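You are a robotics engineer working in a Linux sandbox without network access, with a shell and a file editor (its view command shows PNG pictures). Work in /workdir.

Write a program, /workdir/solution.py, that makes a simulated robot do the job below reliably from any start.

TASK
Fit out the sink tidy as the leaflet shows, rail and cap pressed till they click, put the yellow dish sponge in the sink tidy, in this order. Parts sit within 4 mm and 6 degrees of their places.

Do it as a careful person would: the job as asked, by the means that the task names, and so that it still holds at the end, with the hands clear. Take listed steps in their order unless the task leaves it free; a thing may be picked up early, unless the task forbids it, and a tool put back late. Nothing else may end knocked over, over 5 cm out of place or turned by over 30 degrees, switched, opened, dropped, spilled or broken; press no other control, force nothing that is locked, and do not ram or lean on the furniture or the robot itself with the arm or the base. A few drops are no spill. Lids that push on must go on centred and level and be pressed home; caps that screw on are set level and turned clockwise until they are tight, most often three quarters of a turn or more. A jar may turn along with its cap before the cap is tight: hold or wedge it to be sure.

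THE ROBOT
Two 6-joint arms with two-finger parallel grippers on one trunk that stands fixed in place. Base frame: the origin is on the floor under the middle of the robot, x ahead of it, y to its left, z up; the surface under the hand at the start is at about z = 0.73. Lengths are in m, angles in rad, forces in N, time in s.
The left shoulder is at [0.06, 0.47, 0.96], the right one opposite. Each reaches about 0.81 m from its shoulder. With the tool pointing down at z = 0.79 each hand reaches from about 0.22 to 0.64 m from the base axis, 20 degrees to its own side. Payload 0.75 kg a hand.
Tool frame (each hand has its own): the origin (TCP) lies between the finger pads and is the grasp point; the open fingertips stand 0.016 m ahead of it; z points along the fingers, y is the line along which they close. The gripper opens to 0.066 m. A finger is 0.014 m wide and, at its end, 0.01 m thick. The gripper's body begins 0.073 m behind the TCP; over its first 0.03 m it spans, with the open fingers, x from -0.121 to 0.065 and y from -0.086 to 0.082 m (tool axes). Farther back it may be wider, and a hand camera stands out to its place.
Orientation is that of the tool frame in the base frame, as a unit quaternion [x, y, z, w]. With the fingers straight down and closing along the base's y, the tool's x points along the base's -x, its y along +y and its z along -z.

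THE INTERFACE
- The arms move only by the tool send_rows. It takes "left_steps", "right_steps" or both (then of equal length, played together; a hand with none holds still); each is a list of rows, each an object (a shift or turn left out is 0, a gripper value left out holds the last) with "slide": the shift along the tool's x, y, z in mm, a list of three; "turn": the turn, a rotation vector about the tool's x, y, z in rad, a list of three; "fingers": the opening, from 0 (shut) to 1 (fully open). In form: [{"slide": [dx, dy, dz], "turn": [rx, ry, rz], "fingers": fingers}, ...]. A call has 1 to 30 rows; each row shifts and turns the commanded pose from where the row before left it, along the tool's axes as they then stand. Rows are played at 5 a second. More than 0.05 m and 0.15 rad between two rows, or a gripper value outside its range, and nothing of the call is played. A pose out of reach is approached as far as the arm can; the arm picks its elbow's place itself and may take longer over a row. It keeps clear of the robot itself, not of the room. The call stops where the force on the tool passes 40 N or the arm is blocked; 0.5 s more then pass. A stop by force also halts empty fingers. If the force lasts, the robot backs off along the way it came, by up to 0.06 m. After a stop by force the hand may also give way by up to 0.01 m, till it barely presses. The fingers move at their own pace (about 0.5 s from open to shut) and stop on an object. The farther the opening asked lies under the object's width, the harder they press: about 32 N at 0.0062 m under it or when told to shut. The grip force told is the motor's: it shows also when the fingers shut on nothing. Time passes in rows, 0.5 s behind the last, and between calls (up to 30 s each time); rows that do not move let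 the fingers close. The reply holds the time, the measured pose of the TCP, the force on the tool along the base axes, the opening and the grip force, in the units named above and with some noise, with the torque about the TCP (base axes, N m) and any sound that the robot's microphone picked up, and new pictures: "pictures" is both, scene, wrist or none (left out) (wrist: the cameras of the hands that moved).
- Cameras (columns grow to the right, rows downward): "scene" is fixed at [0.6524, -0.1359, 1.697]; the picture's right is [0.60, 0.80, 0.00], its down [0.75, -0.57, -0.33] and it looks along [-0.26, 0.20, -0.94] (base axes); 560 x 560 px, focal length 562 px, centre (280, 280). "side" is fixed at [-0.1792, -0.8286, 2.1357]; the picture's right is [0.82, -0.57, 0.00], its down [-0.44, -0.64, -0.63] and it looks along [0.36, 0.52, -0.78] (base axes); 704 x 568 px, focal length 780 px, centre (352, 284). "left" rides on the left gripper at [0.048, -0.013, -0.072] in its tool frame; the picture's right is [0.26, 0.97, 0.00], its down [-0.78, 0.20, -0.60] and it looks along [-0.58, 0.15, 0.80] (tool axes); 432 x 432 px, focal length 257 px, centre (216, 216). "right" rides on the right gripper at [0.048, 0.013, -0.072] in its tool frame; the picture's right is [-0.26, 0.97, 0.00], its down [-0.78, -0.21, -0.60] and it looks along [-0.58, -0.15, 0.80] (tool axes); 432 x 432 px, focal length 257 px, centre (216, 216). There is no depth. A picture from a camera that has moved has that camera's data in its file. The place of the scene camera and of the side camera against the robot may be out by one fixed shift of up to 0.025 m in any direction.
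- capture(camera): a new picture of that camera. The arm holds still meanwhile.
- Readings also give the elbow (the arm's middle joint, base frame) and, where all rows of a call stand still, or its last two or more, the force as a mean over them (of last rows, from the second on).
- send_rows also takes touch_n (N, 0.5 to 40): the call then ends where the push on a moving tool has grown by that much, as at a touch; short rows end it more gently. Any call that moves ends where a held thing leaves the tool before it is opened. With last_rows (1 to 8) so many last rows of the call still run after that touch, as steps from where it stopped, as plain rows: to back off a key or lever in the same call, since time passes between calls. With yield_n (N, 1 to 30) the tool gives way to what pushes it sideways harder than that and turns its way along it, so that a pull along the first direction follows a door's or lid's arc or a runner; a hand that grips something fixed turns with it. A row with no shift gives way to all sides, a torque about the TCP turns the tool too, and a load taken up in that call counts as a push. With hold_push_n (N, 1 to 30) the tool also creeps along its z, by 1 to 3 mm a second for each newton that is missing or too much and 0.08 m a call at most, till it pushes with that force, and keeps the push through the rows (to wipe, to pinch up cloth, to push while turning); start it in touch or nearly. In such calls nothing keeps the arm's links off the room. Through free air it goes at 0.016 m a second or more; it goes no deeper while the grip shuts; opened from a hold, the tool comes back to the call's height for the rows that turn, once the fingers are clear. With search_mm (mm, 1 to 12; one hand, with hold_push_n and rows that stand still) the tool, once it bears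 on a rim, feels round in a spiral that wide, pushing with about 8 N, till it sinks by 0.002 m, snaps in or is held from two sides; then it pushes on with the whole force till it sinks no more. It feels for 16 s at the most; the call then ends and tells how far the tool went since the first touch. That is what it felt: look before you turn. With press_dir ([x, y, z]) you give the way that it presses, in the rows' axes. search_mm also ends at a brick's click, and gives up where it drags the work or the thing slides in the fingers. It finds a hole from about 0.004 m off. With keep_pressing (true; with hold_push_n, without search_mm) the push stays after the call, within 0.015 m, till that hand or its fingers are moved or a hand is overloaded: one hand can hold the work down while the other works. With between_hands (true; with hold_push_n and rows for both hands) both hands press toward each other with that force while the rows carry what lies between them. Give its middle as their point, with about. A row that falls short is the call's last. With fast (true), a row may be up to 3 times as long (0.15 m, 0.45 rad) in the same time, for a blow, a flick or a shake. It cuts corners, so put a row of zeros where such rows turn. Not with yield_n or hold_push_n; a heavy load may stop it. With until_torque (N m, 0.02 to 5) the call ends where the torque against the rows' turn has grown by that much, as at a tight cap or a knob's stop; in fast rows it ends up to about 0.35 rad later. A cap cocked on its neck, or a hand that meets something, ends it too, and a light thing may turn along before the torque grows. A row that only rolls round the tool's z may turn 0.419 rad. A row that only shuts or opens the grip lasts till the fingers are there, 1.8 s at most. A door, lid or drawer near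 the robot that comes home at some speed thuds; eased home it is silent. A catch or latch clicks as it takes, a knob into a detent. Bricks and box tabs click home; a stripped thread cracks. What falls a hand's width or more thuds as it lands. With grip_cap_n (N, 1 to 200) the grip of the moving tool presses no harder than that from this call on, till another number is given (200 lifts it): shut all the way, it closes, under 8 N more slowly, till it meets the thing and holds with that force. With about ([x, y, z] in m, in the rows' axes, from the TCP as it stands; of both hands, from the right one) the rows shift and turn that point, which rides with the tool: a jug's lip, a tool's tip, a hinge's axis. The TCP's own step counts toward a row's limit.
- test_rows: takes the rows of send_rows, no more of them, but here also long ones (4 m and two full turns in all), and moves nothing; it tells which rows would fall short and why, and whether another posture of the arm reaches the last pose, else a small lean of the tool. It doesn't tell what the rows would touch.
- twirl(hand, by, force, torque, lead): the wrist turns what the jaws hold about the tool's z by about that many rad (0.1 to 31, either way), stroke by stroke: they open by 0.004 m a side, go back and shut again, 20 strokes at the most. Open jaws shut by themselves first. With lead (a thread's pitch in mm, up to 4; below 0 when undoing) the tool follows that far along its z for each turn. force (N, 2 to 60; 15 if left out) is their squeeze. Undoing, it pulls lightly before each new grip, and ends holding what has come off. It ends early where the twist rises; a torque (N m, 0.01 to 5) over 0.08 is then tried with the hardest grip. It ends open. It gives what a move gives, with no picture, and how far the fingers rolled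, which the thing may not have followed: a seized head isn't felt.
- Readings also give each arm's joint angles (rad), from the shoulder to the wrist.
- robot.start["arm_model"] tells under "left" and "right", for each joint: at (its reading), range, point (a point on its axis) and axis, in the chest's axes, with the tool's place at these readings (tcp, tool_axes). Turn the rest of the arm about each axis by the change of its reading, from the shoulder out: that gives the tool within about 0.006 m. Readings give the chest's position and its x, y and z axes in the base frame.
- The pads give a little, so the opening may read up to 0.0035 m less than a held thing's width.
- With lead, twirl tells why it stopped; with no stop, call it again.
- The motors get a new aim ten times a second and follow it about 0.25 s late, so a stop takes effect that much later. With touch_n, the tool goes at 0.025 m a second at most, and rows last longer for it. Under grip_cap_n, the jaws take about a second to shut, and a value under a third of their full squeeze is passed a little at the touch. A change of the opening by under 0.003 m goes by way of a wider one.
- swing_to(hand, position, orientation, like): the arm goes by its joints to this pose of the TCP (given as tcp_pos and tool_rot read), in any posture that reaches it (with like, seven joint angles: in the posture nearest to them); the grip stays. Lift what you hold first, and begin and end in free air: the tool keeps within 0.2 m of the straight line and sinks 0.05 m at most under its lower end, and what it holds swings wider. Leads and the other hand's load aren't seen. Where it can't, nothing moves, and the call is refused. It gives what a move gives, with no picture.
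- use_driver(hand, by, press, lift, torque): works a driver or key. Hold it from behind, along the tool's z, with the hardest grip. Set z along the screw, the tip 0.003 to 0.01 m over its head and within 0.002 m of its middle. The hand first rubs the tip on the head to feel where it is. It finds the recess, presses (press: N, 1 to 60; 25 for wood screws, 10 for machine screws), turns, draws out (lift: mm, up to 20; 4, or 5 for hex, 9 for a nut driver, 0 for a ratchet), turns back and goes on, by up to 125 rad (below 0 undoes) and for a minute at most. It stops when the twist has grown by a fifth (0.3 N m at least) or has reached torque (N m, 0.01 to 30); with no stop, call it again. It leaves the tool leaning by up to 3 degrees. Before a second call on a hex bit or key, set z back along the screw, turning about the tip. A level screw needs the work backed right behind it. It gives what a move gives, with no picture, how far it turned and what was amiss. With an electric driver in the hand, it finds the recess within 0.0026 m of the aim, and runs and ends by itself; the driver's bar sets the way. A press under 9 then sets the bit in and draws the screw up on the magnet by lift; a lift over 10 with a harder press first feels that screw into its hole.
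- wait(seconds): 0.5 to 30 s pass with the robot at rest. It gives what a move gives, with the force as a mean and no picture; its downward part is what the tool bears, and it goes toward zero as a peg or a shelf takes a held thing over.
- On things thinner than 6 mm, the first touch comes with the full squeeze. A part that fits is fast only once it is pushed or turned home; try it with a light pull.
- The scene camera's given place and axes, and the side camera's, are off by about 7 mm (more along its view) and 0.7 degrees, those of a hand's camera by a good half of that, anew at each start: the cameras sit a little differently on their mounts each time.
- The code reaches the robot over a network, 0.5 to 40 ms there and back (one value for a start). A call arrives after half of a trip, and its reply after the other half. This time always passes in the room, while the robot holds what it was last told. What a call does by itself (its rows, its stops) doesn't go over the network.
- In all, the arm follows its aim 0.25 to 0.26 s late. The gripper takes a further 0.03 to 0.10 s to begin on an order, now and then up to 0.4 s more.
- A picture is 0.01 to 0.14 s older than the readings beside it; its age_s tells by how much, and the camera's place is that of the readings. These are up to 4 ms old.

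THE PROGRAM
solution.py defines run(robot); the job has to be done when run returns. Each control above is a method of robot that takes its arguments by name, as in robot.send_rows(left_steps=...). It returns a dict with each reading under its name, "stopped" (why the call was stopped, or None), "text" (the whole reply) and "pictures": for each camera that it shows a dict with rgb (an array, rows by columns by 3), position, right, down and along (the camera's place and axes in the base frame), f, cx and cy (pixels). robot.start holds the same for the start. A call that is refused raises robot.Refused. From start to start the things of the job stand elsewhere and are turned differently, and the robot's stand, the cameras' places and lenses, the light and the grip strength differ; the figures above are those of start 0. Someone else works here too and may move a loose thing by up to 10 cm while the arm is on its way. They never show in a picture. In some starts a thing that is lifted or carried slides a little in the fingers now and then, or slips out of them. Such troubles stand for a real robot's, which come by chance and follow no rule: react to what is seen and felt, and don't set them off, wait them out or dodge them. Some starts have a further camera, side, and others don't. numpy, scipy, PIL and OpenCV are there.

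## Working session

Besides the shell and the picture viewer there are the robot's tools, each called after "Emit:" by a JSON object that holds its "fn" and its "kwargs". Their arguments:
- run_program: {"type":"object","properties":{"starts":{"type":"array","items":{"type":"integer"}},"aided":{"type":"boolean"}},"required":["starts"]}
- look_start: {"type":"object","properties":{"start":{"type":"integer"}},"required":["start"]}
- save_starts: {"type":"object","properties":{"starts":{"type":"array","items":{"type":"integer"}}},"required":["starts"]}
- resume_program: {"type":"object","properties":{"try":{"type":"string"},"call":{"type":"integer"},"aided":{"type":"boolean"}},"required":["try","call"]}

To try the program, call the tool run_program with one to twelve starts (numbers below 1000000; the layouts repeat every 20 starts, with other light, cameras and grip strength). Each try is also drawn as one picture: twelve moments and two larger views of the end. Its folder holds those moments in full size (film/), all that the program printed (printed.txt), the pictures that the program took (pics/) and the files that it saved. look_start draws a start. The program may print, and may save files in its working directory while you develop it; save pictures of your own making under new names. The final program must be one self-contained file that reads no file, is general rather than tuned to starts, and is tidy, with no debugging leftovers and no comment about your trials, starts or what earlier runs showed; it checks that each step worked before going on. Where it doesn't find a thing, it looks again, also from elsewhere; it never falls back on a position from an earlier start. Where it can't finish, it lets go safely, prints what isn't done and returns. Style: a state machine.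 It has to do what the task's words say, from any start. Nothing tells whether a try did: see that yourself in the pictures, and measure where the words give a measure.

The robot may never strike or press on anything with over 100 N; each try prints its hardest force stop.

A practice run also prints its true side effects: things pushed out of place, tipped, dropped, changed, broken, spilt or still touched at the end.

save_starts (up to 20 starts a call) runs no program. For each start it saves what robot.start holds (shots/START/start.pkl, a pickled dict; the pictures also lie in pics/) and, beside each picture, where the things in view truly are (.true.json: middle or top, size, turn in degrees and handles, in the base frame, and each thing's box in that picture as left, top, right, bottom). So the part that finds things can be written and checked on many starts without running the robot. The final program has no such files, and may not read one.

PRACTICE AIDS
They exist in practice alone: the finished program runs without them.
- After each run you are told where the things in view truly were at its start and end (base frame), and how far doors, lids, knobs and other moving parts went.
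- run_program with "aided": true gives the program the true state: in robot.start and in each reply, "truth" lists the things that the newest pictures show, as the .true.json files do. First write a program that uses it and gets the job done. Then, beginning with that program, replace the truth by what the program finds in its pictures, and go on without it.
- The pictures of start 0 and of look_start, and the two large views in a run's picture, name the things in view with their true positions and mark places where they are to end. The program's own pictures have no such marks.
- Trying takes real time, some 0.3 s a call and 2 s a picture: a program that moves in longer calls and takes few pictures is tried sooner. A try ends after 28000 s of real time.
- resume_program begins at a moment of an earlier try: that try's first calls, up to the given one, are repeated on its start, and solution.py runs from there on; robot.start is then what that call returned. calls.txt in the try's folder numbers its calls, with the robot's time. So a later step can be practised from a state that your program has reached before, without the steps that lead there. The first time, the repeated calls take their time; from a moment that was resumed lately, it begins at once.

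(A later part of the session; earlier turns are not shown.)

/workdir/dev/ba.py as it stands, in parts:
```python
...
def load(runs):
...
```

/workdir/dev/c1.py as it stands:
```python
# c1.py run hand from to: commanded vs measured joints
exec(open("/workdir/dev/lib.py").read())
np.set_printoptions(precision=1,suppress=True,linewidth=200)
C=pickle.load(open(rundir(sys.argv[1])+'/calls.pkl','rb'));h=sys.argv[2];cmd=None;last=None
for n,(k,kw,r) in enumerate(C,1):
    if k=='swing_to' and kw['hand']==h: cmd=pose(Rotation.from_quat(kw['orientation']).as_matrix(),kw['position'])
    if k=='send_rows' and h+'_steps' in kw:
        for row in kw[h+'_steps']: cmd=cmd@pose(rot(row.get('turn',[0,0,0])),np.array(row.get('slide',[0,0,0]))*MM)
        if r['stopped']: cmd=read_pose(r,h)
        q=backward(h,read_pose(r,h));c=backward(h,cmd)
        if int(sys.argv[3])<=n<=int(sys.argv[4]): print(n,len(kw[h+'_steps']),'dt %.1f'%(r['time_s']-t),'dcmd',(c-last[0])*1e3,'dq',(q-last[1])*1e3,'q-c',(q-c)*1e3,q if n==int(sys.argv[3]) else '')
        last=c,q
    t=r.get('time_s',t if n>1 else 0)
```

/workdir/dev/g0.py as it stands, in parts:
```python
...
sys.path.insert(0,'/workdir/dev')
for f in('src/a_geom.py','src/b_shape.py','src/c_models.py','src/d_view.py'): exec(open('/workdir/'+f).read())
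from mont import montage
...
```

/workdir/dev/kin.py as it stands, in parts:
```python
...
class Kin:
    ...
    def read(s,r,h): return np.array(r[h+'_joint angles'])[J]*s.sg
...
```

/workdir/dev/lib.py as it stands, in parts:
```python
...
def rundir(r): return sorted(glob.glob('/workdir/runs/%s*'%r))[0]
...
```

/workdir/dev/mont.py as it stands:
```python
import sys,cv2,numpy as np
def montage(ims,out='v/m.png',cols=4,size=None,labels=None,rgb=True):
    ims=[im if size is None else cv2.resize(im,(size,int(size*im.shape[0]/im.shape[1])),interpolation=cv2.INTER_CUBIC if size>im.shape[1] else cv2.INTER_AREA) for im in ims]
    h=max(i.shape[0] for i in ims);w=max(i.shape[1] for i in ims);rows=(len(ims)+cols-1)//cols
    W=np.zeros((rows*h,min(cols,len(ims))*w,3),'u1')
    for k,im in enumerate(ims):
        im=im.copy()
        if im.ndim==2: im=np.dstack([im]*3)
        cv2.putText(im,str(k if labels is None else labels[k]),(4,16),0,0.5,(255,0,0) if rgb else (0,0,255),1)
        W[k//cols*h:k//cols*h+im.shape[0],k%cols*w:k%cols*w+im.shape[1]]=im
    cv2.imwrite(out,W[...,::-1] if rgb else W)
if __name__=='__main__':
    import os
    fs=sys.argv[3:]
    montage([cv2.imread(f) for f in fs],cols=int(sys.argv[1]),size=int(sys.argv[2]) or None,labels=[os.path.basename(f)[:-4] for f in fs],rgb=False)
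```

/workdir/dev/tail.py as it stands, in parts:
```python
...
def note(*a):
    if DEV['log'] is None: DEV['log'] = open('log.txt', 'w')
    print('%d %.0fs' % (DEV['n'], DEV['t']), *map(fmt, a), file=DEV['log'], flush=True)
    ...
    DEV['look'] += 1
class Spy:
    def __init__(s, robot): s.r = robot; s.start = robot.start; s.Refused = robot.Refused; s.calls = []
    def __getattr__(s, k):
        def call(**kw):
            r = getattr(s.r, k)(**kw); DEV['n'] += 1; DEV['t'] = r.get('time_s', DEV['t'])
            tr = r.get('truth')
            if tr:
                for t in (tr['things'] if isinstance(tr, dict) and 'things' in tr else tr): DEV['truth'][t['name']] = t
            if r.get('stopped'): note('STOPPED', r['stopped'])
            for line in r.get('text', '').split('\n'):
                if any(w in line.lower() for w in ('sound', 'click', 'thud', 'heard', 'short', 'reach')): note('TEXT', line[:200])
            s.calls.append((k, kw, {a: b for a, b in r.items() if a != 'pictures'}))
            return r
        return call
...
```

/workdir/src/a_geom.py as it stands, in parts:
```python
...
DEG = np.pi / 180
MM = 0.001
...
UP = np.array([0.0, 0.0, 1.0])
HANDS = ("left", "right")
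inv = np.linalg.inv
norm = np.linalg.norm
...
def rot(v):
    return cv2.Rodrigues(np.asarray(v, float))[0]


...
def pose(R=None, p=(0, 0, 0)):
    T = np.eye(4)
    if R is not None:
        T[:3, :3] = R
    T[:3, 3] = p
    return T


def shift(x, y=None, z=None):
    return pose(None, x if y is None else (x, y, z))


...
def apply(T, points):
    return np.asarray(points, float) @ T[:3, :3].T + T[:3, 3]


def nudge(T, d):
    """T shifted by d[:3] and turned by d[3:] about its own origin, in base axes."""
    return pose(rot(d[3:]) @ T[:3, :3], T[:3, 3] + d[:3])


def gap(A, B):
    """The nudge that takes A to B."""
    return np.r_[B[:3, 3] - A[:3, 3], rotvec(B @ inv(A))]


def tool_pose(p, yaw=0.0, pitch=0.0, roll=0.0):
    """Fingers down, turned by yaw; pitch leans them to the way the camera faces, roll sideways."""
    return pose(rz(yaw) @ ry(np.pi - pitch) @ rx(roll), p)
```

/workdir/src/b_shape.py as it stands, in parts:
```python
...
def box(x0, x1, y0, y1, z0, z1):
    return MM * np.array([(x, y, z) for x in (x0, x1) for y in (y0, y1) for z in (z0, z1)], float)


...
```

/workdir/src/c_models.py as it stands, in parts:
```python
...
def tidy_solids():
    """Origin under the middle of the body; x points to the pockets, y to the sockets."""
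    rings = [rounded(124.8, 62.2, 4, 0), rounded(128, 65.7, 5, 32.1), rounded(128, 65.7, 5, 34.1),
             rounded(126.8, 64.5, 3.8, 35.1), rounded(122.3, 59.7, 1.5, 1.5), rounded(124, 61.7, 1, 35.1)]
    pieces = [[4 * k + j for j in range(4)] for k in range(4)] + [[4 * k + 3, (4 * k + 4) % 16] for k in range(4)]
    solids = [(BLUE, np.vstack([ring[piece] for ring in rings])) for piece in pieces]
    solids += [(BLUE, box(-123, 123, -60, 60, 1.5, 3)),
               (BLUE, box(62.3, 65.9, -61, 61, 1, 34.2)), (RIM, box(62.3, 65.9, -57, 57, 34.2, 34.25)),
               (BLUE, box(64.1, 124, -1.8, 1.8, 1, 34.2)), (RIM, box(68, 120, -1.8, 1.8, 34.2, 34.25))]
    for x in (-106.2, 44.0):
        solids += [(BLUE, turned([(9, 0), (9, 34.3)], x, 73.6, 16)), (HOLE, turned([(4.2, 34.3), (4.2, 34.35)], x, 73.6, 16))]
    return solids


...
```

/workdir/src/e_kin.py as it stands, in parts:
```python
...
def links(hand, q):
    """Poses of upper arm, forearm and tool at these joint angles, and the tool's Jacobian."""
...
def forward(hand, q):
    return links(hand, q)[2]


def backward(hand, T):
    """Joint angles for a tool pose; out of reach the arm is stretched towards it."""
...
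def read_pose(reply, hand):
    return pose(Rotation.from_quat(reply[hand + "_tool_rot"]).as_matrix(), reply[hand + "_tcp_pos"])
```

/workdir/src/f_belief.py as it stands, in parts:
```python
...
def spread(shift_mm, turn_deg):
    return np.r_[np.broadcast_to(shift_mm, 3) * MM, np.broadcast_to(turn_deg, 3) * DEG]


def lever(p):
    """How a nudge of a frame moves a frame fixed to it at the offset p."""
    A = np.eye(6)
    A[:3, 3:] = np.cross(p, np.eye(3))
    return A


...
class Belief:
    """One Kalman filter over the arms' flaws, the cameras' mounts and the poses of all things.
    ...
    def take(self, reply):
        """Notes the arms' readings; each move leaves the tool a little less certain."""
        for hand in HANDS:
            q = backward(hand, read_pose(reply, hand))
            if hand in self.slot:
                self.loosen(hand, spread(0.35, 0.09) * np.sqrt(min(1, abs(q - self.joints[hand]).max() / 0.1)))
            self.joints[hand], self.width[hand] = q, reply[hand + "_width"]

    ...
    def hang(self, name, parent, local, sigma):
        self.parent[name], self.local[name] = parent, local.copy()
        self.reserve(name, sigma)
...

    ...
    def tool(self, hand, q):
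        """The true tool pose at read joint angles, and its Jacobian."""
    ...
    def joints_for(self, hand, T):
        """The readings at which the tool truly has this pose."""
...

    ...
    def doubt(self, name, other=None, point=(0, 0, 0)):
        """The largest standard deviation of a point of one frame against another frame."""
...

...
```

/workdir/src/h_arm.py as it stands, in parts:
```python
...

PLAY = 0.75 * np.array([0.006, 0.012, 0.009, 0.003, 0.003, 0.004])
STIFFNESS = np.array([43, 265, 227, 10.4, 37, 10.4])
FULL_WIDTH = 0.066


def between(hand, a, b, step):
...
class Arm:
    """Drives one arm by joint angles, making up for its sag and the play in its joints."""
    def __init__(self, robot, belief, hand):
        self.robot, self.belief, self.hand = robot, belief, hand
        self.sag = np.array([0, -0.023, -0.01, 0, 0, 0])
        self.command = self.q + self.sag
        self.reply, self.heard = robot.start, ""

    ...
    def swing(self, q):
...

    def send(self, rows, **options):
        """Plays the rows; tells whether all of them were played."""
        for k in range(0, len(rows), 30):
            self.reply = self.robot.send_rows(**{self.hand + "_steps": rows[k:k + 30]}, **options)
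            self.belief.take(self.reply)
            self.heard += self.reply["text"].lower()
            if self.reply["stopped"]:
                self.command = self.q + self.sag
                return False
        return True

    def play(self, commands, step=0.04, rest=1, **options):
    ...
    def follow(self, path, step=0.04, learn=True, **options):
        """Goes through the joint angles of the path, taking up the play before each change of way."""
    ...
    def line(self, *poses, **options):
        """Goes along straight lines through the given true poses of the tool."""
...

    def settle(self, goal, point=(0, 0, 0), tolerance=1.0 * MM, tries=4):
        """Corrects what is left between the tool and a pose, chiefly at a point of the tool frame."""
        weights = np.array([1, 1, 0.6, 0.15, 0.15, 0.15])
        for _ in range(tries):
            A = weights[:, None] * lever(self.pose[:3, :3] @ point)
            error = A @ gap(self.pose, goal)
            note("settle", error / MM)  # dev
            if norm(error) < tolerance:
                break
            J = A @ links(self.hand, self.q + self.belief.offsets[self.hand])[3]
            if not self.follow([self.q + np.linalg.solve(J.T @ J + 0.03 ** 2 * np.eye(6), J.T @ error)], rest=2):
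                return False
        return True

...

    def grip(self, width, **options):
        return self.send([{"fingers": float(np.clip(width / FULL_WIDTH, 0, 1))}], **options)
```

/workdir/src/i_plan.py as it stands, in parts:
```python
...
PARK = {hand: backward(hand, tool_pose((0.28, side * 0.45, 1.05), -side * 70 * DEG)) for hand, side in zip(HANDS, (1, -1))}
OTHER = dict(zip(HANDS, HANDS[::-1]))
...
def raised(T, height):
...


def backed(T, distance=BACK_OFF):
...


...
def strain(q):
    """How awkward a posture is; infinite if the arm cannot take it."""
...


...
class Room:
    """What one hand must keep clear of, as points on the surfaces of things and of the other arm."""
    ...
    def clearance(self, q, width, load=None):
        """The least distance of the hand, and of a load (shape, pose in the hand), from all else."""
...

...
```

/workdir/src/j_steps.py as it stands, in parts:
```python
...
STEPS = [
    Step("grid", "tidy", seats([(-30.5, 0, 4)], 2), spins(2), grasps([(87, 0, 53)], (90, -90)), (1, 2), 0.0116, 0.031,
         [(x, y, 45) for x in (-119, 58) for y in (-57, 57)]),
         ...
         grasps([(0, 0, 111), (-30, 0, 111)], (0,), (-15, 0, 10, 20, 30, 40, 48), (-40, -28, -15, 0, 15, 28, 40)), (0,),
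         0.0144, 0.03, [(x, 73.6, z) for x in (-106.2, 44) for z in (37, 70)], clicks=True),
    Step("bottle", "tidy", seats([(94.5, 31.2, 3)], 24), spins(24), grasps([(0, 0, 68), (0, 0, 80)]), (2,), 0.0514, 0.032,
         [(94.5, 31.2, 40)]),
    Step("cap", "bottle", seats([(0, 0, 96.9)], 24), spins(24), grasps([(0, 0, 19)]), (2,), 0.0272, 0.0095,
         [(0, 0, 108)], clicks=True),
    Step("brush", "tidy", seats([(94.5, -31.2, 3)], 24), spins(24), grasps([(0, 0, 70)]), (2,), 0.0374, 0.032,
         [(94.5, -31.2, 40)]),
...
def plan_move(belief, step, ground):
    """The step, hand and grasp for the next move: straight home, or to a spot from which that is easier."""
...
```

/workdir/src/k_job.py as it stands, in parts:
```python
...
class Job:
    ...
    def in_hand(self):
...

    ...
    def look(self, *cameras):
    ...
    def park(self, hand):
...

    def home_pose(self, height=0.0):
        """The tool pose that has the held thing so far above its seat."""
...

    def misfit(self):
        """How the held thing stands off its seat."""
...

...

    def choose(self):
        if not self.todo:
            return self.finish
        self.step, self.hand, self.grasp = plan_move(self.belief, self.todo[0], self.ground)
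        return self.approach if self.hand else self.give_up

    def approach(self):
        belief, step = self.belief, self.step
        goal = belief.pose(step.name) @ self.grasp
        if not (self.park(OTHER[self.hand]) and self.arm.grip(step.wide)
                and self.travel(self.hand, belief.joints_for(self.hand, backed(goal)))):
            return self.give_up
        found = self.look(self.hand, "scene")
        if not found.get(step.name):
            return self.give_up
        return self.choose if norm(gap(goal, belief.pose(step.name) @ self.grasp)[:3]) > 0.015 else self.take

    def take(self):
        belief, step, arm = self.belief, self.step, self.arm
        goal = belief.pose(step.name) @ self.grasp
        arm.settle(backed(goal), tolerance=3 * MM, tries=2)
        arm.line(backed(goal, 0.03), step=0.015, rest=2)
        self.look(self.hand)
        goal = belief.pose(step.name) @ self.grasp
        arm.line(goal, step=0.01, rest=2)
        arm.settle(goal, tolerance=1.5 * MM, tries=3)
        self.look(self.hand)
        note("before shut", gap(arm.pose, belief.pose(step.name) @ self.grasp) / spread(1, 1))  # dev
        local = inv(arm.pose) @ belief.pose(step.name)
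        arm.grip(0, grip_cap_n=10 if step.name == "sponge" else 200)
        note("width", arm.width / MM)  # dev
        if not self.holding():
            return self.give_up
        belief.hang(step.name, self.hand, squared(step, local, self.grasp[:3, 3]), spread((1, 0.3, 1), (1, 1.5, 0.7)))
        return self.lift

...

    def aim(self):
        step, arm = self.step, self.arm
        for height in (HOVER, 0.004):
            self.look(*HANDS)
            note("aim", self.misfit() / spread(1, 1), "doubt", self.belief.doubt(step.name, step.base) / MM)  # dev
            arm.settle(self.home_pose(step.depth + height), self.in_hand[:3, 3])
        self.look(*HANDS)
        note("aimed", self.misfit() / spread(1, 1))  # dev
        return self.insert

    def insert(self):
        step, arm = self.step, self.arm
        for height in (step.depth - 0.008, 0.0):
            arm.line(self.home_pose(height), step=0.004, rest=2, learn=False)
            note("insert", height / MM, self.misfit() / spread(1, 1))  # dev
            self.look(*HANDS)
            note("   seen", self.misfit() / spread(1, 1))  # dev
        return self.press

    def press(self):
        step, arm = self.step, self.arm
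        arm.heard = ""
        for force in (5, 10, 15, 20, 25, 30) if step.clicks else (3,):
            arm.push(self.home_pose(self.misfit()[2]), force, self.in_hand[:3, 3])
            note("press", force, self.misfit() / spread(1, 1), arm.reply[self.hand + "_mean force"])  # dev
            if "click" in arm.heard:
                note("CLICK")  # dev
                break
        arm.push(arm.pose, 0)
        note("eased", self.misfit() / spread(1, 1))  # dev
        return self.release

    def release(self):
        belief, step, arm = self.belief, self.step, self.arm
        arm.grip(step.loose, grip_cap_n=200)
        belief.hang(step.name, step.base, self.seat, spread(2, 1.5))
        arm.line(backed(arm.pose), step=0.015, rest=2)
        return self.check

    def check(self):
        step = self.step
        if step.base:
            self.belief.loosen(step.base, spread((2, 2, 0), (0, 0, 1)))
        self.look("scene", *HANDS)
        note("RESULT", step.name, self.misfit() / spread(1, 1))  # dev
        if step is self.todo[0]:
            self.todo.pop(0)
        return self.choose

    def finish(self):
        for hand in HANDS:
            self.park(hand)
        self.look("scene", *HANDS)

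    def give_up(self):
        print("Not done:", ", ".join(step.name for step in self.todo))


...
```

Emit:
{"fn": "run_program", "kwargs": {"starts": [0], "aided": true}}

```text
start 0: the program ran to its end; ended at 591 s after 532 calls; force stops 0; side effects: none; picture: runs/014_start0/film.png
truly, at the start (base frame, m): sink tidy middle [0.382, 0.051, 0.748], turned -88.0 degrees; drain grid middle [0.56, 0.046, 0.76], turned -83.0 degrees; soap bottle middle [0.382, -0.184, 0.783], turned -16.0 degrees; pot brush middle [0.382, -0.292, 0.769], turned -169.0 degrees; cloth rail middle [0.514, -0.19, 0.799], turned -60.0 degrees; soap cap middle [0.299, -0.135, 0.743], turned 103.0 degrees; dish sponge middle [0.455, 0.321, 0.75]; sink tidy top [0.373, 0.081, 0.741], turned -88.0 degrees; rail block middle [0.514, -0.19, 0.75], turned -60.0 degrees; steel bowl middle [0.454, 0.363, 0.767], turned -89.0 degrees; dish sponge middle [0.453, 0.405, 0.75]
truly, at the end (base frame, m): sink tidy middle [0.382, 0.051, 0.748], turned -88.0 degrees; drain grid middle [0.56, 0.046, 0.76], turned -83.0 degrees; soap bottle middle [0.382, -0.184, 0.783], turned -16.0 degrees; pot brush middle [0.382, -0.292, 0.769], turned -169.0 degrees; cloth rail middle [0.514, -0.19, 0.799], turned -60.0 degrees; soap cap middle [0.299, -0.135, 0.743], turned 103.0 degrees; dish sponge middle [0.455, 0.321, 0.75]; sink tidy top [0.373, 0.081, 0.741], turned -88.0 degrees; dish sponge middle [0.453, 0.405, 0.75]; steel bowl middle [0.454, 0.363, 0.767], turned -89.0 degrees
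```

```bash
cd /workdir && cat > dev/x1a.py <<'E'
exec(open("/workdir/dev/lib.py").read())
np.set_printoptions(precision=1)
O=pickle.load(open(rundir(sys.argv[1])+'/out.pkl','rb'))
for var in sorted({o[2] for o in O}):
    E=np.array([o[3] for o in O if o[2]==var]);l=norm(E[...,:2],axis=2)
    print(var,'lat rms',np.sqrt((l**2).mean(0)),'z',E[...,2].mean(0),'zsd %.1f'%E[:,3:,2].std(),'yaw %.2f'%E[:,3:,3].std(),'p90 %.1f'%np.percentile(l[:,3:],90))
for o in O[:6]: print(o[:3],o[3][:,0],o[3][:,1])
E
./py dev/x1a.py 014; ./py dev/c1.py 014 left 3 24
```

```text
0 lat rms [1.6 1.7 2.2 2.3 1.6 1.6 1.6 1.8 1.7] z [ 1.  -1.7  1.5 -0.4  0.6 -0.4  0.3 -0.2  0.3] zsd 2.0 yaw 0.23 p90 3.1
1 lat rms [1.3 1.6 1.4 1.4 1.6 1.2 1.3 1.4 1.6] z [-0.2  0.6  0.  -0.1  0.2  0.1  0.6  0.3  0.1] zsd 2.0 yaw 0.23 p90 2.2
2 lat rms [2.  1.5 1.6 1.8 1.7 1.3 1.4 1.5 1.3] z [ 0.3 -0.  -0.7 -0.4  0.1  0.1 -0.5  0.4 -0.4] zsd 1.7 yaw 0.18 p90 2.4
('left', 0.45, 0) [-1.2  0.7  1.1  0.3 -0.4  0.1  1.2  0.4 -0.4] [ 0.9 -1.3  0.   0.6 -1.  -0.2  0.6  0.9  0. ]
('left', 0.45, 1) [ 0.  -0.1  0.5  0.2 -1.3  0.8  1.1 -0.2  0.2] [ 2.  -0.  -0.1  1.8 -0.9 -0.7 -1.2  1.7  0.7]
('left', 0.45, 2) [-0.3  0.2  0.5 -0.1 -0.3 -0.5 -0.1  0.2 -0.8] [-1.1  0.9  1.1 -0.3 -0.2  1.3 -1.2  0.7  1.3]
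('left', 0.45, 0) [ 0.1 -0.6  1.4 -3.1  1.7 -2.1  0.9 -2.4  0.7] [-0.1 -0.1 -0.4  4.1 -1.9  2.1 -1.9  3.  -3.4]
('left', 0.45, 1) [-1.3  2.1 -0.3  0.2  1.6 -0.4 -1.9 -0.5 -0.4] [-0.7  0.5 -0.9  1.5 -1.7  0.9 -0.1  1.1  2.3]
('left', 0.45, 2) [ 0.3  0.9 -0.6 -1.2 -0.5 -0.3 -0.9  0.1  0.3] [ 0.3 -1.4  3.3  0.9  1.4  1.4  1.   0.3 -0.6]Traceback (most recent call last):
  File "/workdir/dev/c1.py", line 11, in <module>
    if int(sys.argv[3])<=n<=int(sys.argv[4]): print(n,len(kw[h+'_steps']),'dt %.1f'%(r['time_s']-t),'dcmd',(c-last[0])*1e3,'dq',(q-last[1])*1e3,'q-c',(q-c)*1e3,q if n==int(sys.argv[3]) else '')
                                                                                                              ~~~~^^^
TypeError: 'NoneType' object is not subscriptable
```

```bash
cd /workdir && ./py dev/c1.py 014 left 5 13; ./py dev/c1.py 014 left 38 57
```

```text
5 2 dt 0.9 dcmd [-20.2   4.7   4.5   3.1  -8.6 -10.3] dq [-13.1   7.3   1.6   5.7  -3.8 -13.2] q-c [ 5.7  9.2 17.2 -5.  -1.1  3.8] [-1.   0.8  0.9  0.5  1.2 -1.1]
6 2 dt 1.0 dcmd [ 12.5 -23.4  10.4  -7.4 -14.6  -2.2] dq [  2.8   1.3   2.9  -2.3 -14.1  -3.1] q-c [-4.  33.9  9.7  0.2 -0.6  2.9] 
7 2 dt 0.9 dcmd [ -6.4  -3.   16.9   7.9 -10.8  -4.7] dq [  0.5  -1.   17.    5.4 -13.5  -7.8] q-c [ 2.8 35.9  9.7 -2.4 -3.3 -0.1] 
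8 2 dt 0.9 dcmd [-1.6 16.3  9.  -4.7 -7.5 -2.5] dq [ 0.1 -1.6  9.8 -0.2 -6.  -5.3] q-c [ 4.5 17.9 10.5  2.1 -1.8 -2.9] 
9 2 dt 0.9 dcmd [ -0.2  12.6   8.    6.2 -11.5  -2.8] dq [-0.6  2.5  4.  -2.8 -9.2  0.6] q-c [ 4.1  7.9  6.6 -6.9  0.5  0.5] 
10 2 dt 0.9 dcmd [  1.9   4.7  12.3   6.6 -12.1  -8.9] dq [  0.3   3.   16.3   5.7 -17.7  -3.8] q-c [ 2.5  6.1 10.6 -7.8 -5.1  5.7] 
11 2 dt 0.9 dcmd [ -0.9   4.7   4.    3.1  -4.1 -10.6] dq [  0.3   6.9   1.2   6.1  -2.7 -12.3] q-c [ 3.7  8.4  7.9 -4.8 -3.7  4. ] 
12 2 dt 1.0 dcmd [ -1.   -4.5  10.4  -5.5 -11.   -3.8] dq [-0.1 -0.2  7.8 -0.4 -5.9 -3.2] q-c [ 4.6 12.7  5.2  0.4  1.4  4.6] 
13 2 dt 0.9 dcmd [  0.4   8.7  10.    6.9 -14.5  -6.1] dq [ -0.9   1.1  16.9   2.2 -19.  -10.4] q-c [ 3.3  5.1 12.1 -4.3 -3.2  0.3] 
38 2 dt 1.0 dcmd [  6.3  42.6 -37.4   6.1   8.8  10.9] dq [  0.1   7.7 -16.3   6.    3.2   5.6] q-c [-2.4  3.4 24.4 -6.3 -0.1 -6.9] [-1.   0.8  0.9  0.5  1.2 -1.1]
39 2 dt 0.9 dcmd [ -0.4  14.9  22.5   0.9 -16.1 -13.9] dq [ -0.1  11.4  16.3   1.5 -20.7  -5.6] q-c [-2.1 -0.  18.2 -5.6 -4.7  1.3] 
40 2 dt 0.9 dcmd [  0.5   5.6 -20.4   2.4   3.7  -6.9] dq [  0.2  14.1 -20.8   3.8  11.2  -0.6] q-c [-2.4  8.5 17.7 -4.2  2.8  7.6] 
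41 2 dt 0.9 dcmd [ -0.7 -32.2  45.5  -3.1 -13.6 -11.9] dq [ -0.  -10.4  47.6  -0.3 -22.5 -18. ] q-c [-1.8 30.3 19.8 -1.5 -6.1  1.4] 
42 2 dt 0.9 dcmd [  0.   32.8 -29.3   5.1  -8.6   5.6] dq [ -0.6  12.2 -32.6   4.3   4.   -2.3] q-c [-2.4  9.7 16.5 -2.3  6.6 -6.5] 
43 2 dt 0.9 dcmd [  2.  -28.7  47.6  -2.6 -22.5 -10.5] dq [  1.3  -4.8  47.4  -1.8 -32.   -1.3] q-c [-3.2 33.6 16.3 -1.5 -2.9  2.8] 
44 2 dt 1.0 dcmd [ -4.3  31.  -27.7   4.8   2.4  -6.8] dq [ -1.2   1.9 -16.2   4.7   1.9  -7.2] q-c [-0.1  4.5 27.9 -1.7 -3.5  2.4] 
45 2 dt 0.9 dcmd [  4.    6.2  32.1   1.5 -12.2  -5.1] dq [ 0.4 15.2 11.7 -1.2 -1.4 -1.6] q-c [-3.7 13.5  7.4 -4.4  7.3  5.9] 
46 2 dt 0.9 dcmd [ -1.2 -31.7   9.8   5.  -19.7  -9. ] dq [  0.5  -8.9   7.    1.2 -26.6  -5.9] q-c [-2.  36.2  4.6 -8.2  0.4  9. ] 
47 4 dt 1.3 dcmd [  -1.7  -16.3 -237.1  -37.8  233.5  120.6] dq [   0.1   -7.3 -246.   -29.9  240.6  113.4] q-c [-0.2 45.2 -4.2 -0.3  7.4  1.8] 
48 5 dt 1.5 dcmd [   7.3  -13.2  185.2   19.1 -149.7  -70.3] dq [   3.6  -11.2  177.8    9.6 -146.5  -62. ] q-c [ -3.9  47.2 -11.7  -9.8  10.7  10.1] 
49 2 dt 0.9 dcmd [-13.3  14.9   4.7   8.1  -8.3 -10.6] dq [ -6.   -1.6  13.1   8.9 -15.4 -18.5] q-c [ 3.4 30.7 -3.4 -9.   3.6  2.2] 
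50 2 dt 1.0 dcmd [11.3  9.6 -9.9 -1.2 -5.8  6.4] dq [ 6.1 -0.   0.3 -0.4 -5.6  4.8] q-c [-1.9 21.1  6.9 -8.2  3.7  0.6] 
51 2 dt 0.9 dcmd [-12.4   4.6  22.8   4.2  -8.5 -13.8] dq [-6.6  1.1  7.1  5.2 -5.5 -2.8] q-c [ 3.9 17.6 -8.9 -7.2  6.7 11.6] 
52 2 dt 0.9 dcmd [ 11.6   5.4   9.8  -3.3 -11.2  -8.5] dq [  3.4   0.2  21.6   2.8 -15.8 -16.5] q-c [-4.3 12.4  2.8 -1.1  2.1  3.6] 
53 2 dt 0.9 dcmd [ -7.9   6.9 -16.    0.6  -7.7   2.9] dq [  0.6  10.4 -10.6  -2.5  -6.    1.9] q-c [ 4.2 15.8  8.2 -4.2  3.9  2.7] 
54 2 dt 0.9 dcmd [ -2.    2.4  31.2   7.4 -10.  -10.3] dq [ -4.2  -0.8  23.1  10.9 -10.7 -10.8] q-c [ 1.9 12.6  0.1 -0.7  3.1  2.1] 
55 2 dt 0.9 dcmd [ 9.4  4.8  3.7 -8.3 -9.3 -3.1] dq [  1.2   0.7  12.4  -6.  -14.   -7.7] q-c [-6.3  8.5  8.8  1.6 -1.5 -2.4] 
56 2 dt 0.9 dcmd [ 1.   6.3 -9.9  8.6 -6.6  3.1] dq [ 1.3  4.9  1.3  4.6 -3.3 -2.4] q-c [-6.1  7.1 20.  -2.4  1.8 -7.9] 
57 2 dt 1.0 dcmd [ -3.2   5.4  22.6  -0.8 -10.3 -10.4] dq [ 0.5  8.9  5.8  2.8 -8.6  0.4] q-c [-2.4 10.6  3.2  1.2  3.5  2.9] 
```

```bash
cd /workdir && cat > dev/x1b.py <<'E'
exec(open("/workdir/dev/lib.py").read())
np.set_printoptions(precision=1)
C=pickle.load(open(rundir(sys.argv[1])+'/calls.pkl','rb'));D=[]
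for h in HANDS:
  cmd=None;last=None
  for n,(k,kw,r) in enumerate(C,1):
    if k=='swing_to' and kw['hand']==h: cmd=pose(Rotation.from_quat(kw['orientation']).as_matrix(),kw['position'])
    if k=='send_rows' and h+'_steps' in kw:
        for row in kw[h+'_steps']: cmd=cmd@pose(rot(row.get('turn',[0,0,0])),np.array(row.get('slide',[0,0,0]))*MM)
        q=np.delete(r[h+'_joint angles'],2);q=backward(h,read_pose(r,h));c=backward(h,cmd)
        if last and len(kw[h+'_steps'])==2: D.append((h,c,q,c-last[0],q-last[1],last[1]-c,last[1]-last[0]))
        last=c,q
for j in range(6):
    X=np.array([np.r_[d[3],d[5]] for d in D])*1e3;y=np.array([d[2][j]-d[1][j] for d in D])*1e3;dq=np.array([d[4][j] for d in D])*1e3
    g=np.array([(d[0],round(d[1][0],1)) for d in D]);key=np.array([hash((d[0],int(d[1][0]*5+50),int(d[1][2]*2.5))) for d in D]);G=(key[:,None]==np.unique(key)).astype(float)
    m=abs(dq)>2.5
    out=[]
    for A in(np.c_[np.sign(dq),G],np.c_[np.sign(dq),X[:,:6],G],np.c_[np.sign(dq),X,G]):
        w=np.linalg.lstsq(A[m],y[m],rcond=None)[0];out.append((y[m]-A[m]@w).std())
    print(j,m.sum(),np.array(out),np.round(w[:13],2).tolist())
E
./py dev/x1b.py 014
```

```text
0 72 [1.5 1.4 1.3] [-2.35, 0.04, 0.04, 0.03, 0.0, -0.04, 0.13, 0.18, 0.04, 0.01, 0.02, -0.07, 0.08]
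1 190 [4.8 4.7 3.4] [-3.65, -0.05, -0.02, -0.13, -0.03, 0.31, 0.08, -0.07, 0.38, -0.15, -0.02, 0.13, 0.1]
2 244 [6.9 6.6 5.5] [-1.51, 0.27, 0.04, 0.4, -0.06, 0.1, -0.02, 0.19, -0.01, 0.54, -0.06, 0.18, 0.05]
3 147 [2.6 2.3 2.2] [1.8, 0.01, -0.02, 0.03, -0.1, 0.08, 0.05, 0.01, -0.01, 0.04, 0.21, 0.08, 0.06]
4 267 [4.7 4.6 4.2] [2.47, -0.17, 0.01, -0.22, 0.07, -0.2, 0.01, -0.15, 0.06, -0.21, 0.07, -0.09, -0.02]
5 147 [3.7 3.3 2.9] [1.34, 0.06, 0.01, -0.03, 0.08, -0.11, -0.01, 0.07, 0.02, 0.03, 0.13, -0.05, 0.4]
```

```bash
cd /workdir && cat > dev/x2.py <<'E'
def run(robot):
    spy=Spy(robot);B=Belief(robot.start);arms={h:Arm(spy,B,h) for h in HANDS};rng=np.random.default_rng(1);out=[]
    for h in HANDS: arms[h].swing(PARK[h])
    PL=np.array([.004,.013,.009,.003,.003,.003])
    def jump(a,c):
        T=forward(a.hand,c)
        a.reply=spy.swing_to(hand=a.hand,position=list(T[:3,3]),orientation=list(Rotation.from_matrix(T[:3,:3]).as_quat()),like=list(np.insert(c,2,0)))
        B.take(a.reply);a.command=c
    def down(a,d,n): 
        T=forward(a.hand,a.command);a.command=backward(a.hand,raised(T,-d))
        a.send([{'slide':list(T[:3,:3].T@UP*-d/n/MM)}]*n+[{'slide':[0,0,0]}])
    for h,s in(('left',1),('right',-1)):
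        a=arms[h]
        for x,y,yaw,pitch,roll in((.45,.0,0,30,0),(.35,.05,-50,0,0),(.42,-.05,-90,10,-20),(.3,.3,0,0,0)):
            T=tool_pose((x,s*y,.9),s*yaw*DEG,pitch*DEG,s*roll*DEG);foot=inv(T)[:3,:3]@[0,0,-.11]
            err=lambda G:np.r_[apply(a.pose,foot)-apply(G,foot),gap(G,a.pose)[5]*.075]/MM
            if strain(B.joints_for(h,T))>5: continue
            for var in (0,1,0,1):
                a.follow([B.joints_for(h,raised(T,.08))]);T2=shift(*rng.normal(0,.003,2),0)@T
                a.follow([B.joints_for(h,raised(T2,.036))],rest=2);e=[]
                if var==0:
                  for z in np.arange(.032,.007,-.004):
                    G=raised(T,z);q=B.joints_for(h,G);way=np.clip((q-a.q)/.0015,-1,1)
                    c=q+a.sag+way*PL;jump(a,c)
                    m=abs(way)==1
                    a.sag[m]+=(.8*(c-way*PL-a.q-a.sag))[m]
                    e.append(err(G))
                  down(a,.006,4);e.append(err(raised(G,-.006)))
                else:
                  q=B.joints_for(h,T);way=np.sign(q-B.joints_for(h,raised(T,.01))+1e-5*np.arange(1,7));c=q+a.sag+way*PL
                  for k in range(4):
                    c1=backward(h,raised(forward(h,c),.009))
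                    a.play([c1-way*(2*PL+.004)],rest=0);a.play([c1],step=.004,rest=0);down(a,.009,6);e.append(err(T))
                    c=c+(.9 if k<1 else .6)*(q-a.q)
                    down(a,.006,4);e.append(err(raised(T,-.006)))
                out.append((h,x,var,np.array(e)))
        a.follow([B.joints_for(h,raised(T,.12)),PARK[h]])
    pickle.dump(out,open('out.pkl','wb'));pickle.dump(spy.calls,open('calls.pkl','wb'))
E
./build dev dev/x2.py
```

```text
1566 lines
```

Emit:
{"fn": "run_program", "kwargs": {"starts": [0], "aided": true}}

```text
start 0: the program ran to its end; ended at 607 s after 452 calls; force stops 0; side effects: none; picture: runs/015_start0/film.png
truly, at the start (base frame, m): sink tidy middle [0.382, 0.051, 0.748], turned -88.0 degrees; drain grid middle [0.56, 0.046, 0.76], turned -83.0 degrees; soap bottle middle [0.382, -0.184, 0.783], turned -16.0 degrees; pot brush middle [0.382, -0.292, 0.769], turned -169.0 degrees; cloth rail middle [0.514, -0.19, 0.799], turned -60.0 degrees; soap cap middle [0.299, -0.135, 0.743], turned 103.0 degrees; dish sponge middle [0.455, 0.321, 0.75]; sink tidy top [0.373, 0.081, 0.741], turned -88.0 degrees; rail block middle [0.514, -0.19, 0.75], turned -60.0 degrees; steel bowl middle [0.454, 0.363, 0.767], turned -89.0 degrees; dish sponge middle [0.453, 0.405, 0.75]
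truly, at the end (base frame, m): sink tidy middle [0.382, 0.051, 0.748], turned -88.0 degrees; drain grid middle [0.56, 0.046, 0.76], turned -83.0 degrees; soap bottle middle [0.382, -0.184, 0.783], turned -16.0 degrees; pot brush middle [0.382, -0.292, 0.769], turned -169.0 degrees; cloth rail middle [0.514, -0.19, 0.799], turned -60.0 degrees; soap cap middle [0.299, -0.135, 0.743], turned 103.0 degrees; dish sponge middle [0.455, 0.321, 0.75]; sink tidy top [0.373, 0.081, 0.741], turned -88.0 degrees; dish sponge middle [0.453, 0.405, 0.75]; steel bowl middle [0.454, 0.363, 0.767], turned -89.0 degrees
```

```bash
cd /workdir && ./py dev/x1a.py 015; ./py dev/c1.py 015 left 13 20; python3 -c "
import pickle
C=pickle.load(open('runs/015_start0/calls.pkl','rb'));print([(c[0][:2],c[2]['time_s']) for c in C[2:14]])"
```

```text
0 lat rms [2.2 1.5 1.5 2.3 1.4 1.5 1.5 1.7] z [ 0.   0.4 -0.3  0.2  0.2  0.6 -0.3  0.5] zsd 2.1 yaw 0.22 p90 2.2
1 lat rms [1.9 1.9 1.1 1.1 0.9 0.9 1.1 0.9] z [-0.2 -0.1 -0.3  0.2 -0.1 -0.2 -0.1 -0.6] zsd 1.1 yaw 0.23 p90 1.7
('left', 0.45, 0) [-2.  -0.5  0.4  0.6 -0.3  0.1  0.6  0.2] [-0.   1.2 -1.7 -0.5  0.8  0.8 -0.4 -0.4]
('left', 0.45, 1) [-0.7 -1.1  0.2 -0.1 -0.5 -0.3  0.2 -0.3] [ 1.7  2.2  0.8  0.5 -0.8 -0.6 -0.6  0.7]
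('left', 0.45, 0) [-0.9  0.5 -0.8 -1.3 -1.8  0.   0.1  0. ] [ 0.3 -2.7  0.7 -0.2 -0.5  0.2 -2.6 -3.6]
('left', 0.45, 1) [ 1.3  1.   0.7  0.9 -0.2  0.1  0.7  0.8] [-0.1  0.3  0.3  0.4  0.4 -0.1 -0.3  0.1]
('left', 0.35, 0) [-0.8  0.5 -1.3  0.3 -0.9 -0.2  0.8  1.3] [ 1.9 -0.9 -0.2  0.7  1.3  0.5 -0.5 -2. ]
('left', 0.35, 1) [ 0.7  0.2 -1.6 -1.7  0.4  0.1  0.4 -0.1] [ 1.5  2.1  0.3  0.7 -0.4  0.2 -0.3  0.1]
13 4 dt 1.3 dcmd [   0.8  -24.6 -236.5  -41.5  222.1  121.8] dq [   0.4  -12.3 -229.1  -36.2  221.8  111.6] q-c [-0.2 32.4  8.6  0.7  6.6 -3.5] [-1.   0.8  0.7  0.4  1.4 -1. ]
14 5 dt 1.5 dcmd [  -6.3   36.4  127.4   21.5 -123.8  -65.2] dq [  -2.6    9.7  133.6   19.9 -137.4  -62.3] q-c [ 3.5  5.7 14.9 -1.  -7.1 -0.7] 
15 1 dt 0.7 dcmd [ -1.5 -21.8  59.5   3.6 -57.7 -30.7] dq [  0.    2.4  47.1  -0.4 -46.7 -22.3] q-c [ 5.  29.9  2.5 -5.   4.   7.7] 
16 7 dt 1.9 dcmd [ 12.  30.  22.  10. -10. -10.] dq [  3.8  10.6  24.2   7.7 -13.4 -13.5] q-c [-3.2 10.5  4.7 -7.3  0.6  4.3] 
17 7 dt 1.9 dcmd [  0.    6.6  18.    4.9 -21.8 -12.5] dq [ -0.    6.4  18.    5.5 -20.4 -10.1] q-c [-3.2 10.3  4.8 -6.8  2.   6.7] 
18 5 dt 1.5 dcmd [  0.    4.9  11.1   3.4 -14.1  -8.3] dq [ -0.8   5.8  11.9   4.9 -13.1 -11.6] q-c [-4.  11.1  5.6 -5.3  3.   3.3] 
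19 2 dt 0.9 dcmd [-13.6 -49.2 -44.1 -13.9  38.5  24.3] dq [ -6.1 -27.1 -17.4  -5.8  25.7   7.9] q-c [  3.5  33.2  32.4   2.9  -9.8 -13.2] 
20 7 dt 2.0 dcmd [ 12.  30.  22.  10. -10. -10.] dq [ 4.7  3.3  2.3  2.  -7.9  0.9] q-c [-3.8  6.5 12.7 -5.1 -7.6 -2.2] 
[('se', 8.2), ('se', 9.7), ('sw', 10.4), ('sw', 11.2), ('sw', 11.9), ('sw', 12.7), ('sw', 13.4), ('sw', 14.1), ('sw', 14.8), ('se', 16.4), ('se', 17.7), ('se', 19.2)]
```

```bash
cd /workdir
python3 - <<'E'
p='src/h_arm.py';s=open(p).read()
s=s.replace('PLAY = 0.75 * np.array([0.006, 0.012, 0.009, 0.003, 0.003, 0.004])','PLAY = np.array([0.004, 0.013, 0.009, 0.003, 0.003, 0.003])')
s=s.replace('self.reply, self.heard = robot.start, ""','self.reply, self.heard = robot.start, []')
s=s.replace('self.heard += self.reply["text"].lower()','self.heard += [str(self.reply["heard"])] if self.reply.get("heard") else []')
a=s.index('    def settle(');b=s.index('    def grip(')
s=s[:a]+'''    def glide(self, start, end, step=0.0015):
        """Moves on slowly by the way between two poses, which leaves every joint's lag as it is."""
        change = gap(start, end)
        path = [self.belief.joints_for(self.hand, nudge(start, change * share)) for share in np.linspace(0, 1, 4)]
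        return self.play([self.command + q - path[0] for q in path[1:]], step)

    def arrive(self, goal, way, point=(0, 0, 0), tolerance=1.0 * MM, tries=5):
        """Runs up to a pose along a way, each joint from one side, until a point of the tool is well in line."""
        q, back = (self.belief.joints_for(self.hand, shift(-distance * way) @ goal) for distance in (0, RUN_UP))
        side = np.where(q < back, -1, 1)
        for _ in range(tries):
            lag = self.sag + side * PLAY
            if not (self.play([back + lag - side * (2 * PLAY + 0.005)], 0.015, rest=0)
                    and self.play([back + lag], 0.004, rest=0) and self.play([q + lag], 0.0015)):
                return False
            self.sag += 0.7 * (q - self.q)
            error = apply(self.pose, point) - apply(goal, point)
            note("  arrive", error / MM, gap(goal, self.pose)[3:] / DEG)  # dev
            if norm(error - 0.7 * way * (way @ error)) < tolerance:
                break
        return True

    def push(self, rest, force, point):
        """Aims so far past a resting command that the soft joints press straight down at a point of the tool."""
        J = lever(self.pose[:3, :3] @ point) @ links(self.hand, self.q + self.belief.offsets[self.hand])[3]
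        return self.play([rest - force * J[2] / STIFFNESS], 0.004, rest=2)

'''+s[b:]
s=s.replace('FULL_WIDTH = 0.066\n','FULL_WIDTH = 0.066\nRUN_UP = 0.011\n')
open(p,'w').write(s)

p='src/c_models.py';s=open(p).read()
s=s.replace('box(-123, 123, -60, 60, 1.5, 3)','box(-123, 123, -60, 60, 1.5, 5)')
open(p,'w').write(s)
p='src/j_steps.py';s=open(p).read()
s=s.replace('(-30.5, 0, 4)','(-31.1, 0, 5)').replace('(94.5, 31.2, 3)','(94.5, 31.2, 5)').replace('(94.5, -31.2, 3)','(94.5, -31.2, 5)').replace('(0, 0, 96.9)','(0, 0, 97.5)')
s=s.replace('0.0144, 0.03,','0.0144, 0.032,').replace('0.0514, 0.032','0.0514, 0.031').replace('0.0374, 0.032','0.0374, 0.031')
open(p,'w').write(s)

p='src/k_job.py';s=open(p).read()
a=s.index('    def choose(');b=s.index('    def approach(')
s=s[:a]+'''    def choose(self):
        if not all(self.park(hand) for hand in (OTHER[self.hand or "left"], self.hand or "left")):
            return self.give_up
        self.look("scene")
        if not self.todo:
            return None
        self.step, self.hand, self.grasp = plan_move(self.belief, self.todo[0], self.ground)
        return self.approach if self.hand else self.give_up

'''+s[b:]
a=s.index('        goal = belief.pose(step.name) @ self.grasp\n        arm.settle(backed');b=s.index('        note("before shut"')
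s=s[:a]+'''        for distance, tolerance in ((0.05, 0.01), (0.035, 0.0015)):
            goal = backed(belief.pose(step.name) @ self.grasp, distance)
            arm.arrive(goal, goal[:3, 2], tolerance=tolerance, tries=3)
            self.look(self.hand)
        arm.glide(goal, backed(goal, -distance - (goal[:3, 3] - arm.pose[:3, 3]) @ goal[:3, 2]), 0.004)
        self.look(self.hand)
'''+s[b:]
a=s.index('    def aim(');b=s.index('    def check(')
s=s[:a]+'''    def aim(self):
        step, arm = self.step, self.arm
        self.look(*HANDS)
        for _ in range(4):
            arm.arrive(self.home_pose(step.depth + 0.004), -UP, self.in_hand[:3, 3])
            self.look(*HANDS)
            note("aimed", self.misfit() / spread(1, 1), "doubt", self.belief.doubt(step.name, step.base) / MM)  # dev
            if norm(self.misfit()[:2]) < 1.2 * MM:
                break
        return self.insert

    def sink(self, height):
        """Lowers the held thing to a height over its seat; tells how far short it stays."""
        self.arm.glide(self.arm.pose, raised(self.arm.pose, height - self.misfit()[2]))
        note("sink", height / MM, self.misfit() / spread(1, 1))  # dev
        return self.misfit()[2] - height

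    def insert(self):
        step, arm = self.step, self.arm
        if self.sink(step.depth - 0.008) > 0.0055:
            self.look(*HANDS)
            note("JAM", self.misfit() / spread(1, 1))  # dev
            arm.line(raised(arm.pose, 0.015), step=0.004, learn=False)
            return self.aim
        self.sink(-0.001)
        self.look(*HANDS)
        note("   seen", self.misfit() / spread(1, 1))  # dev
        return self.press if step.clicks else self.release

    def press(self):
        step, arm = self.step, self.arm
        arm.heard, rest = [], arm.command
        for force in (4, 8, 12, 16, 20, 24):
            arm.push(rest, force, self.in_hand[:3, 3])
            note("press", force, self.misfit() / spread(1, 1), arm.reply[self.hand + "_mean force"], arm.heard)  # dev
            if arm.heard and step.name == "cap":
                break
        arm.push(rest, 0, self.in_hand[:3, 3])
        note("eased", self.misfit() / spread(1, 1))  # dev
        self.look(*HANDS)
        note("   seen", self.misfit() / spread(1, 1))  # dev
        return self.release

    def release(self):
        belief, step, arm = self.belief, self.step, self.arm
        room = Room(belief, self.hand)
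        arm.grip(step.wide if room.clearance(arm.q, step.wide) > 0.005 else step.loose, grip_cap_n=200)
        belief.hang(step.name, step.base, self.seat, spread(2, 1.5))
        arm.line(backed(arm.pose), step=0.01, rest=2)
        return self.check

'''+s[b:]
a=s.index('    def finish(');b=s.index('    def give_up(')
s=s[:a]+s[b:]
open(p,'w').write(s)
p='dev/tail.py';s=open(p).read()
s=s.replace("""            for line in r.get('text', '').split('\\n'):
                if any(w in line.lower() for w in ('sound', 'click', 'thud', 'heard', 'short', 'reach')): note('TEXT', line[:200])
""","""            for key in r:
                if key not in robot_keys and not key.startswith(('left', 'right')): note('TEXT', key, str(r[key])[:200])
""").replace("class Spy:","robot_keys = {'stopped', 'text', 'time_s', 'chest position', 'chest axes', 'pictures', 'truth', 'stops so far'}\nclass Spy:")
open(p,'w').write(s)
E
./build dev
```

```text
1543 lines
```

Emit:
{"fn": "run_program", "kwargs": {"starts": [0,3], "aided": true}}

```text
start 0: the program ran to its end; ended at 522 s after 298 calls; force stops 0; side effects: st yellow is still touched; picture: runs/016_start0/film.png
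truly, at the start (base frame, m): sink tidy middle [0.382, 0.051, 0.748], turned -88.0 degrees; drain grid middle [0.56, 0.046, 0.76], turned -83.0 degrees; soap bottle middle [0.382, -0.184, 0.783], turned -16.0 degrees; pot brush middle [0.382, -0.292, 0.769], turned -169.0 degrees; cloth rail middle [0.514, -0.19, 0.799], turned -60.0 degrees; soap cap middle [0.299, -0.135, 0.743], turned 103.0 degrees; dish sponge middle [0.455, 0.321, 0.75]; sink tidy top [0.373, 0.081, 0.741], turned -88.0 degrees; rail block middle [0.514, -0.19, 0.75], turned -60.0 degrees; steel bowl middle [0.454, 0.363, 0.767], turned -89.0 degrees; dish sponge middle [0.453, 0.405, 0.75]
truly, at the end (base frame, m): sink tidy middle [0.383, 0.052, 0.748], turned -88.0 degrees; drain grid middle [0.372, 0.081, 0.765], turned -89.0 degrees; soap bottle middle [0.409, -0.04, 0.788], turned -110.0 degrees; pot brush middle [0.346, -0.043, 0.774], turned -90.0 degrees; cloth rail middle [0.447, 0.085, 0.799], turned -88.0 degrees; soap cap middle [0.409, -0.04, 0.846], turned 118.0 degrees; dish sponge middle [0.455, 0.318, 0.75]; sink tidy top [0.374, 0.083, 0.741], turned -88.0 degrees; steel bowl middle [0.454, 0.363, 0.767], turned -89.0 degrees; dish sponge middle [0.453, 0.405, 0.75]; leaflet middle [0.758, 0.13, 0.863], turned -87.0 degrees
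Not done: sponge

start 3: the program ran to its end; ended at 116 s after 71 calls; force stops 0; side effects: none; picture: runs/016_start3/film.png
truly, at the start (base frame, m): sink tidy middle [0.4, -0.126, 0.748], turned -88.0 degrees; drain grid middle [0.569, -0.06, 0.76], turned -90.0 degrees; soap bottle middle [0.433, -0.405, 0.783], turned -99.0 degrees; pot brush middle [0.593, -0.445, 0.769], turned 23.0 degrees; cloth rail middle [0.593, -0.273, 0.799], turned -85.0 degrees; soap cap middle [0.293, -0.305, 0.743], turned -60.0 degrees; dish sponge middle [0.411, 0.149, 0.75]; sink tidy top [0.39, -0.096, 0.741], turned -88.0 degrees; steel bowl middle [0.412, 0.191, 0.767], turned -92.0 degrees; dish sponge middle [0.413, 0.233, 0.75]; leaflet middle [0.748, 0.063, 0.863], turned -87.0 degrees; rail block middle [0.593, -0.273, 0.75], turned -85.0 degrees
truly, at the end (base frame, m): sink tidy middle [0.4, -0.126, 0.748], turned -88.0 degrees; drain grid middle [0.391, -0.096, 0.765], turned -88.0 degrees; soap bottle middle [0.433, -0.405, 0.783], turned -99.0 degrees; pot brush middle [0.593, -0.445, 0.769], turned 23.0 degrees; cloth rail middle [0.593, -0.273, 0.799], turned -85.0 degrees; soap cap middle [0.293, -0.305, 0.743], turned -60.0 degrees; dish sponge middle [0.411, 0.149, 0.75]; sink tidy top [0.39, -0.096, 0.741], turned -88.0 degrees; rail block middle [0.593, -0.273, 0.75], turned -85.0 degrees; leaflet middle [0.748, 0.063, 0.863], turned -87.0 degrees; dish sponge middle [0.413, 0.233, 0.75]; steel bowl middle [0.412, 0.191, 0.767], turned -92.0 degrees
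Not done: rail, bottle, cap, brush, sponge
```

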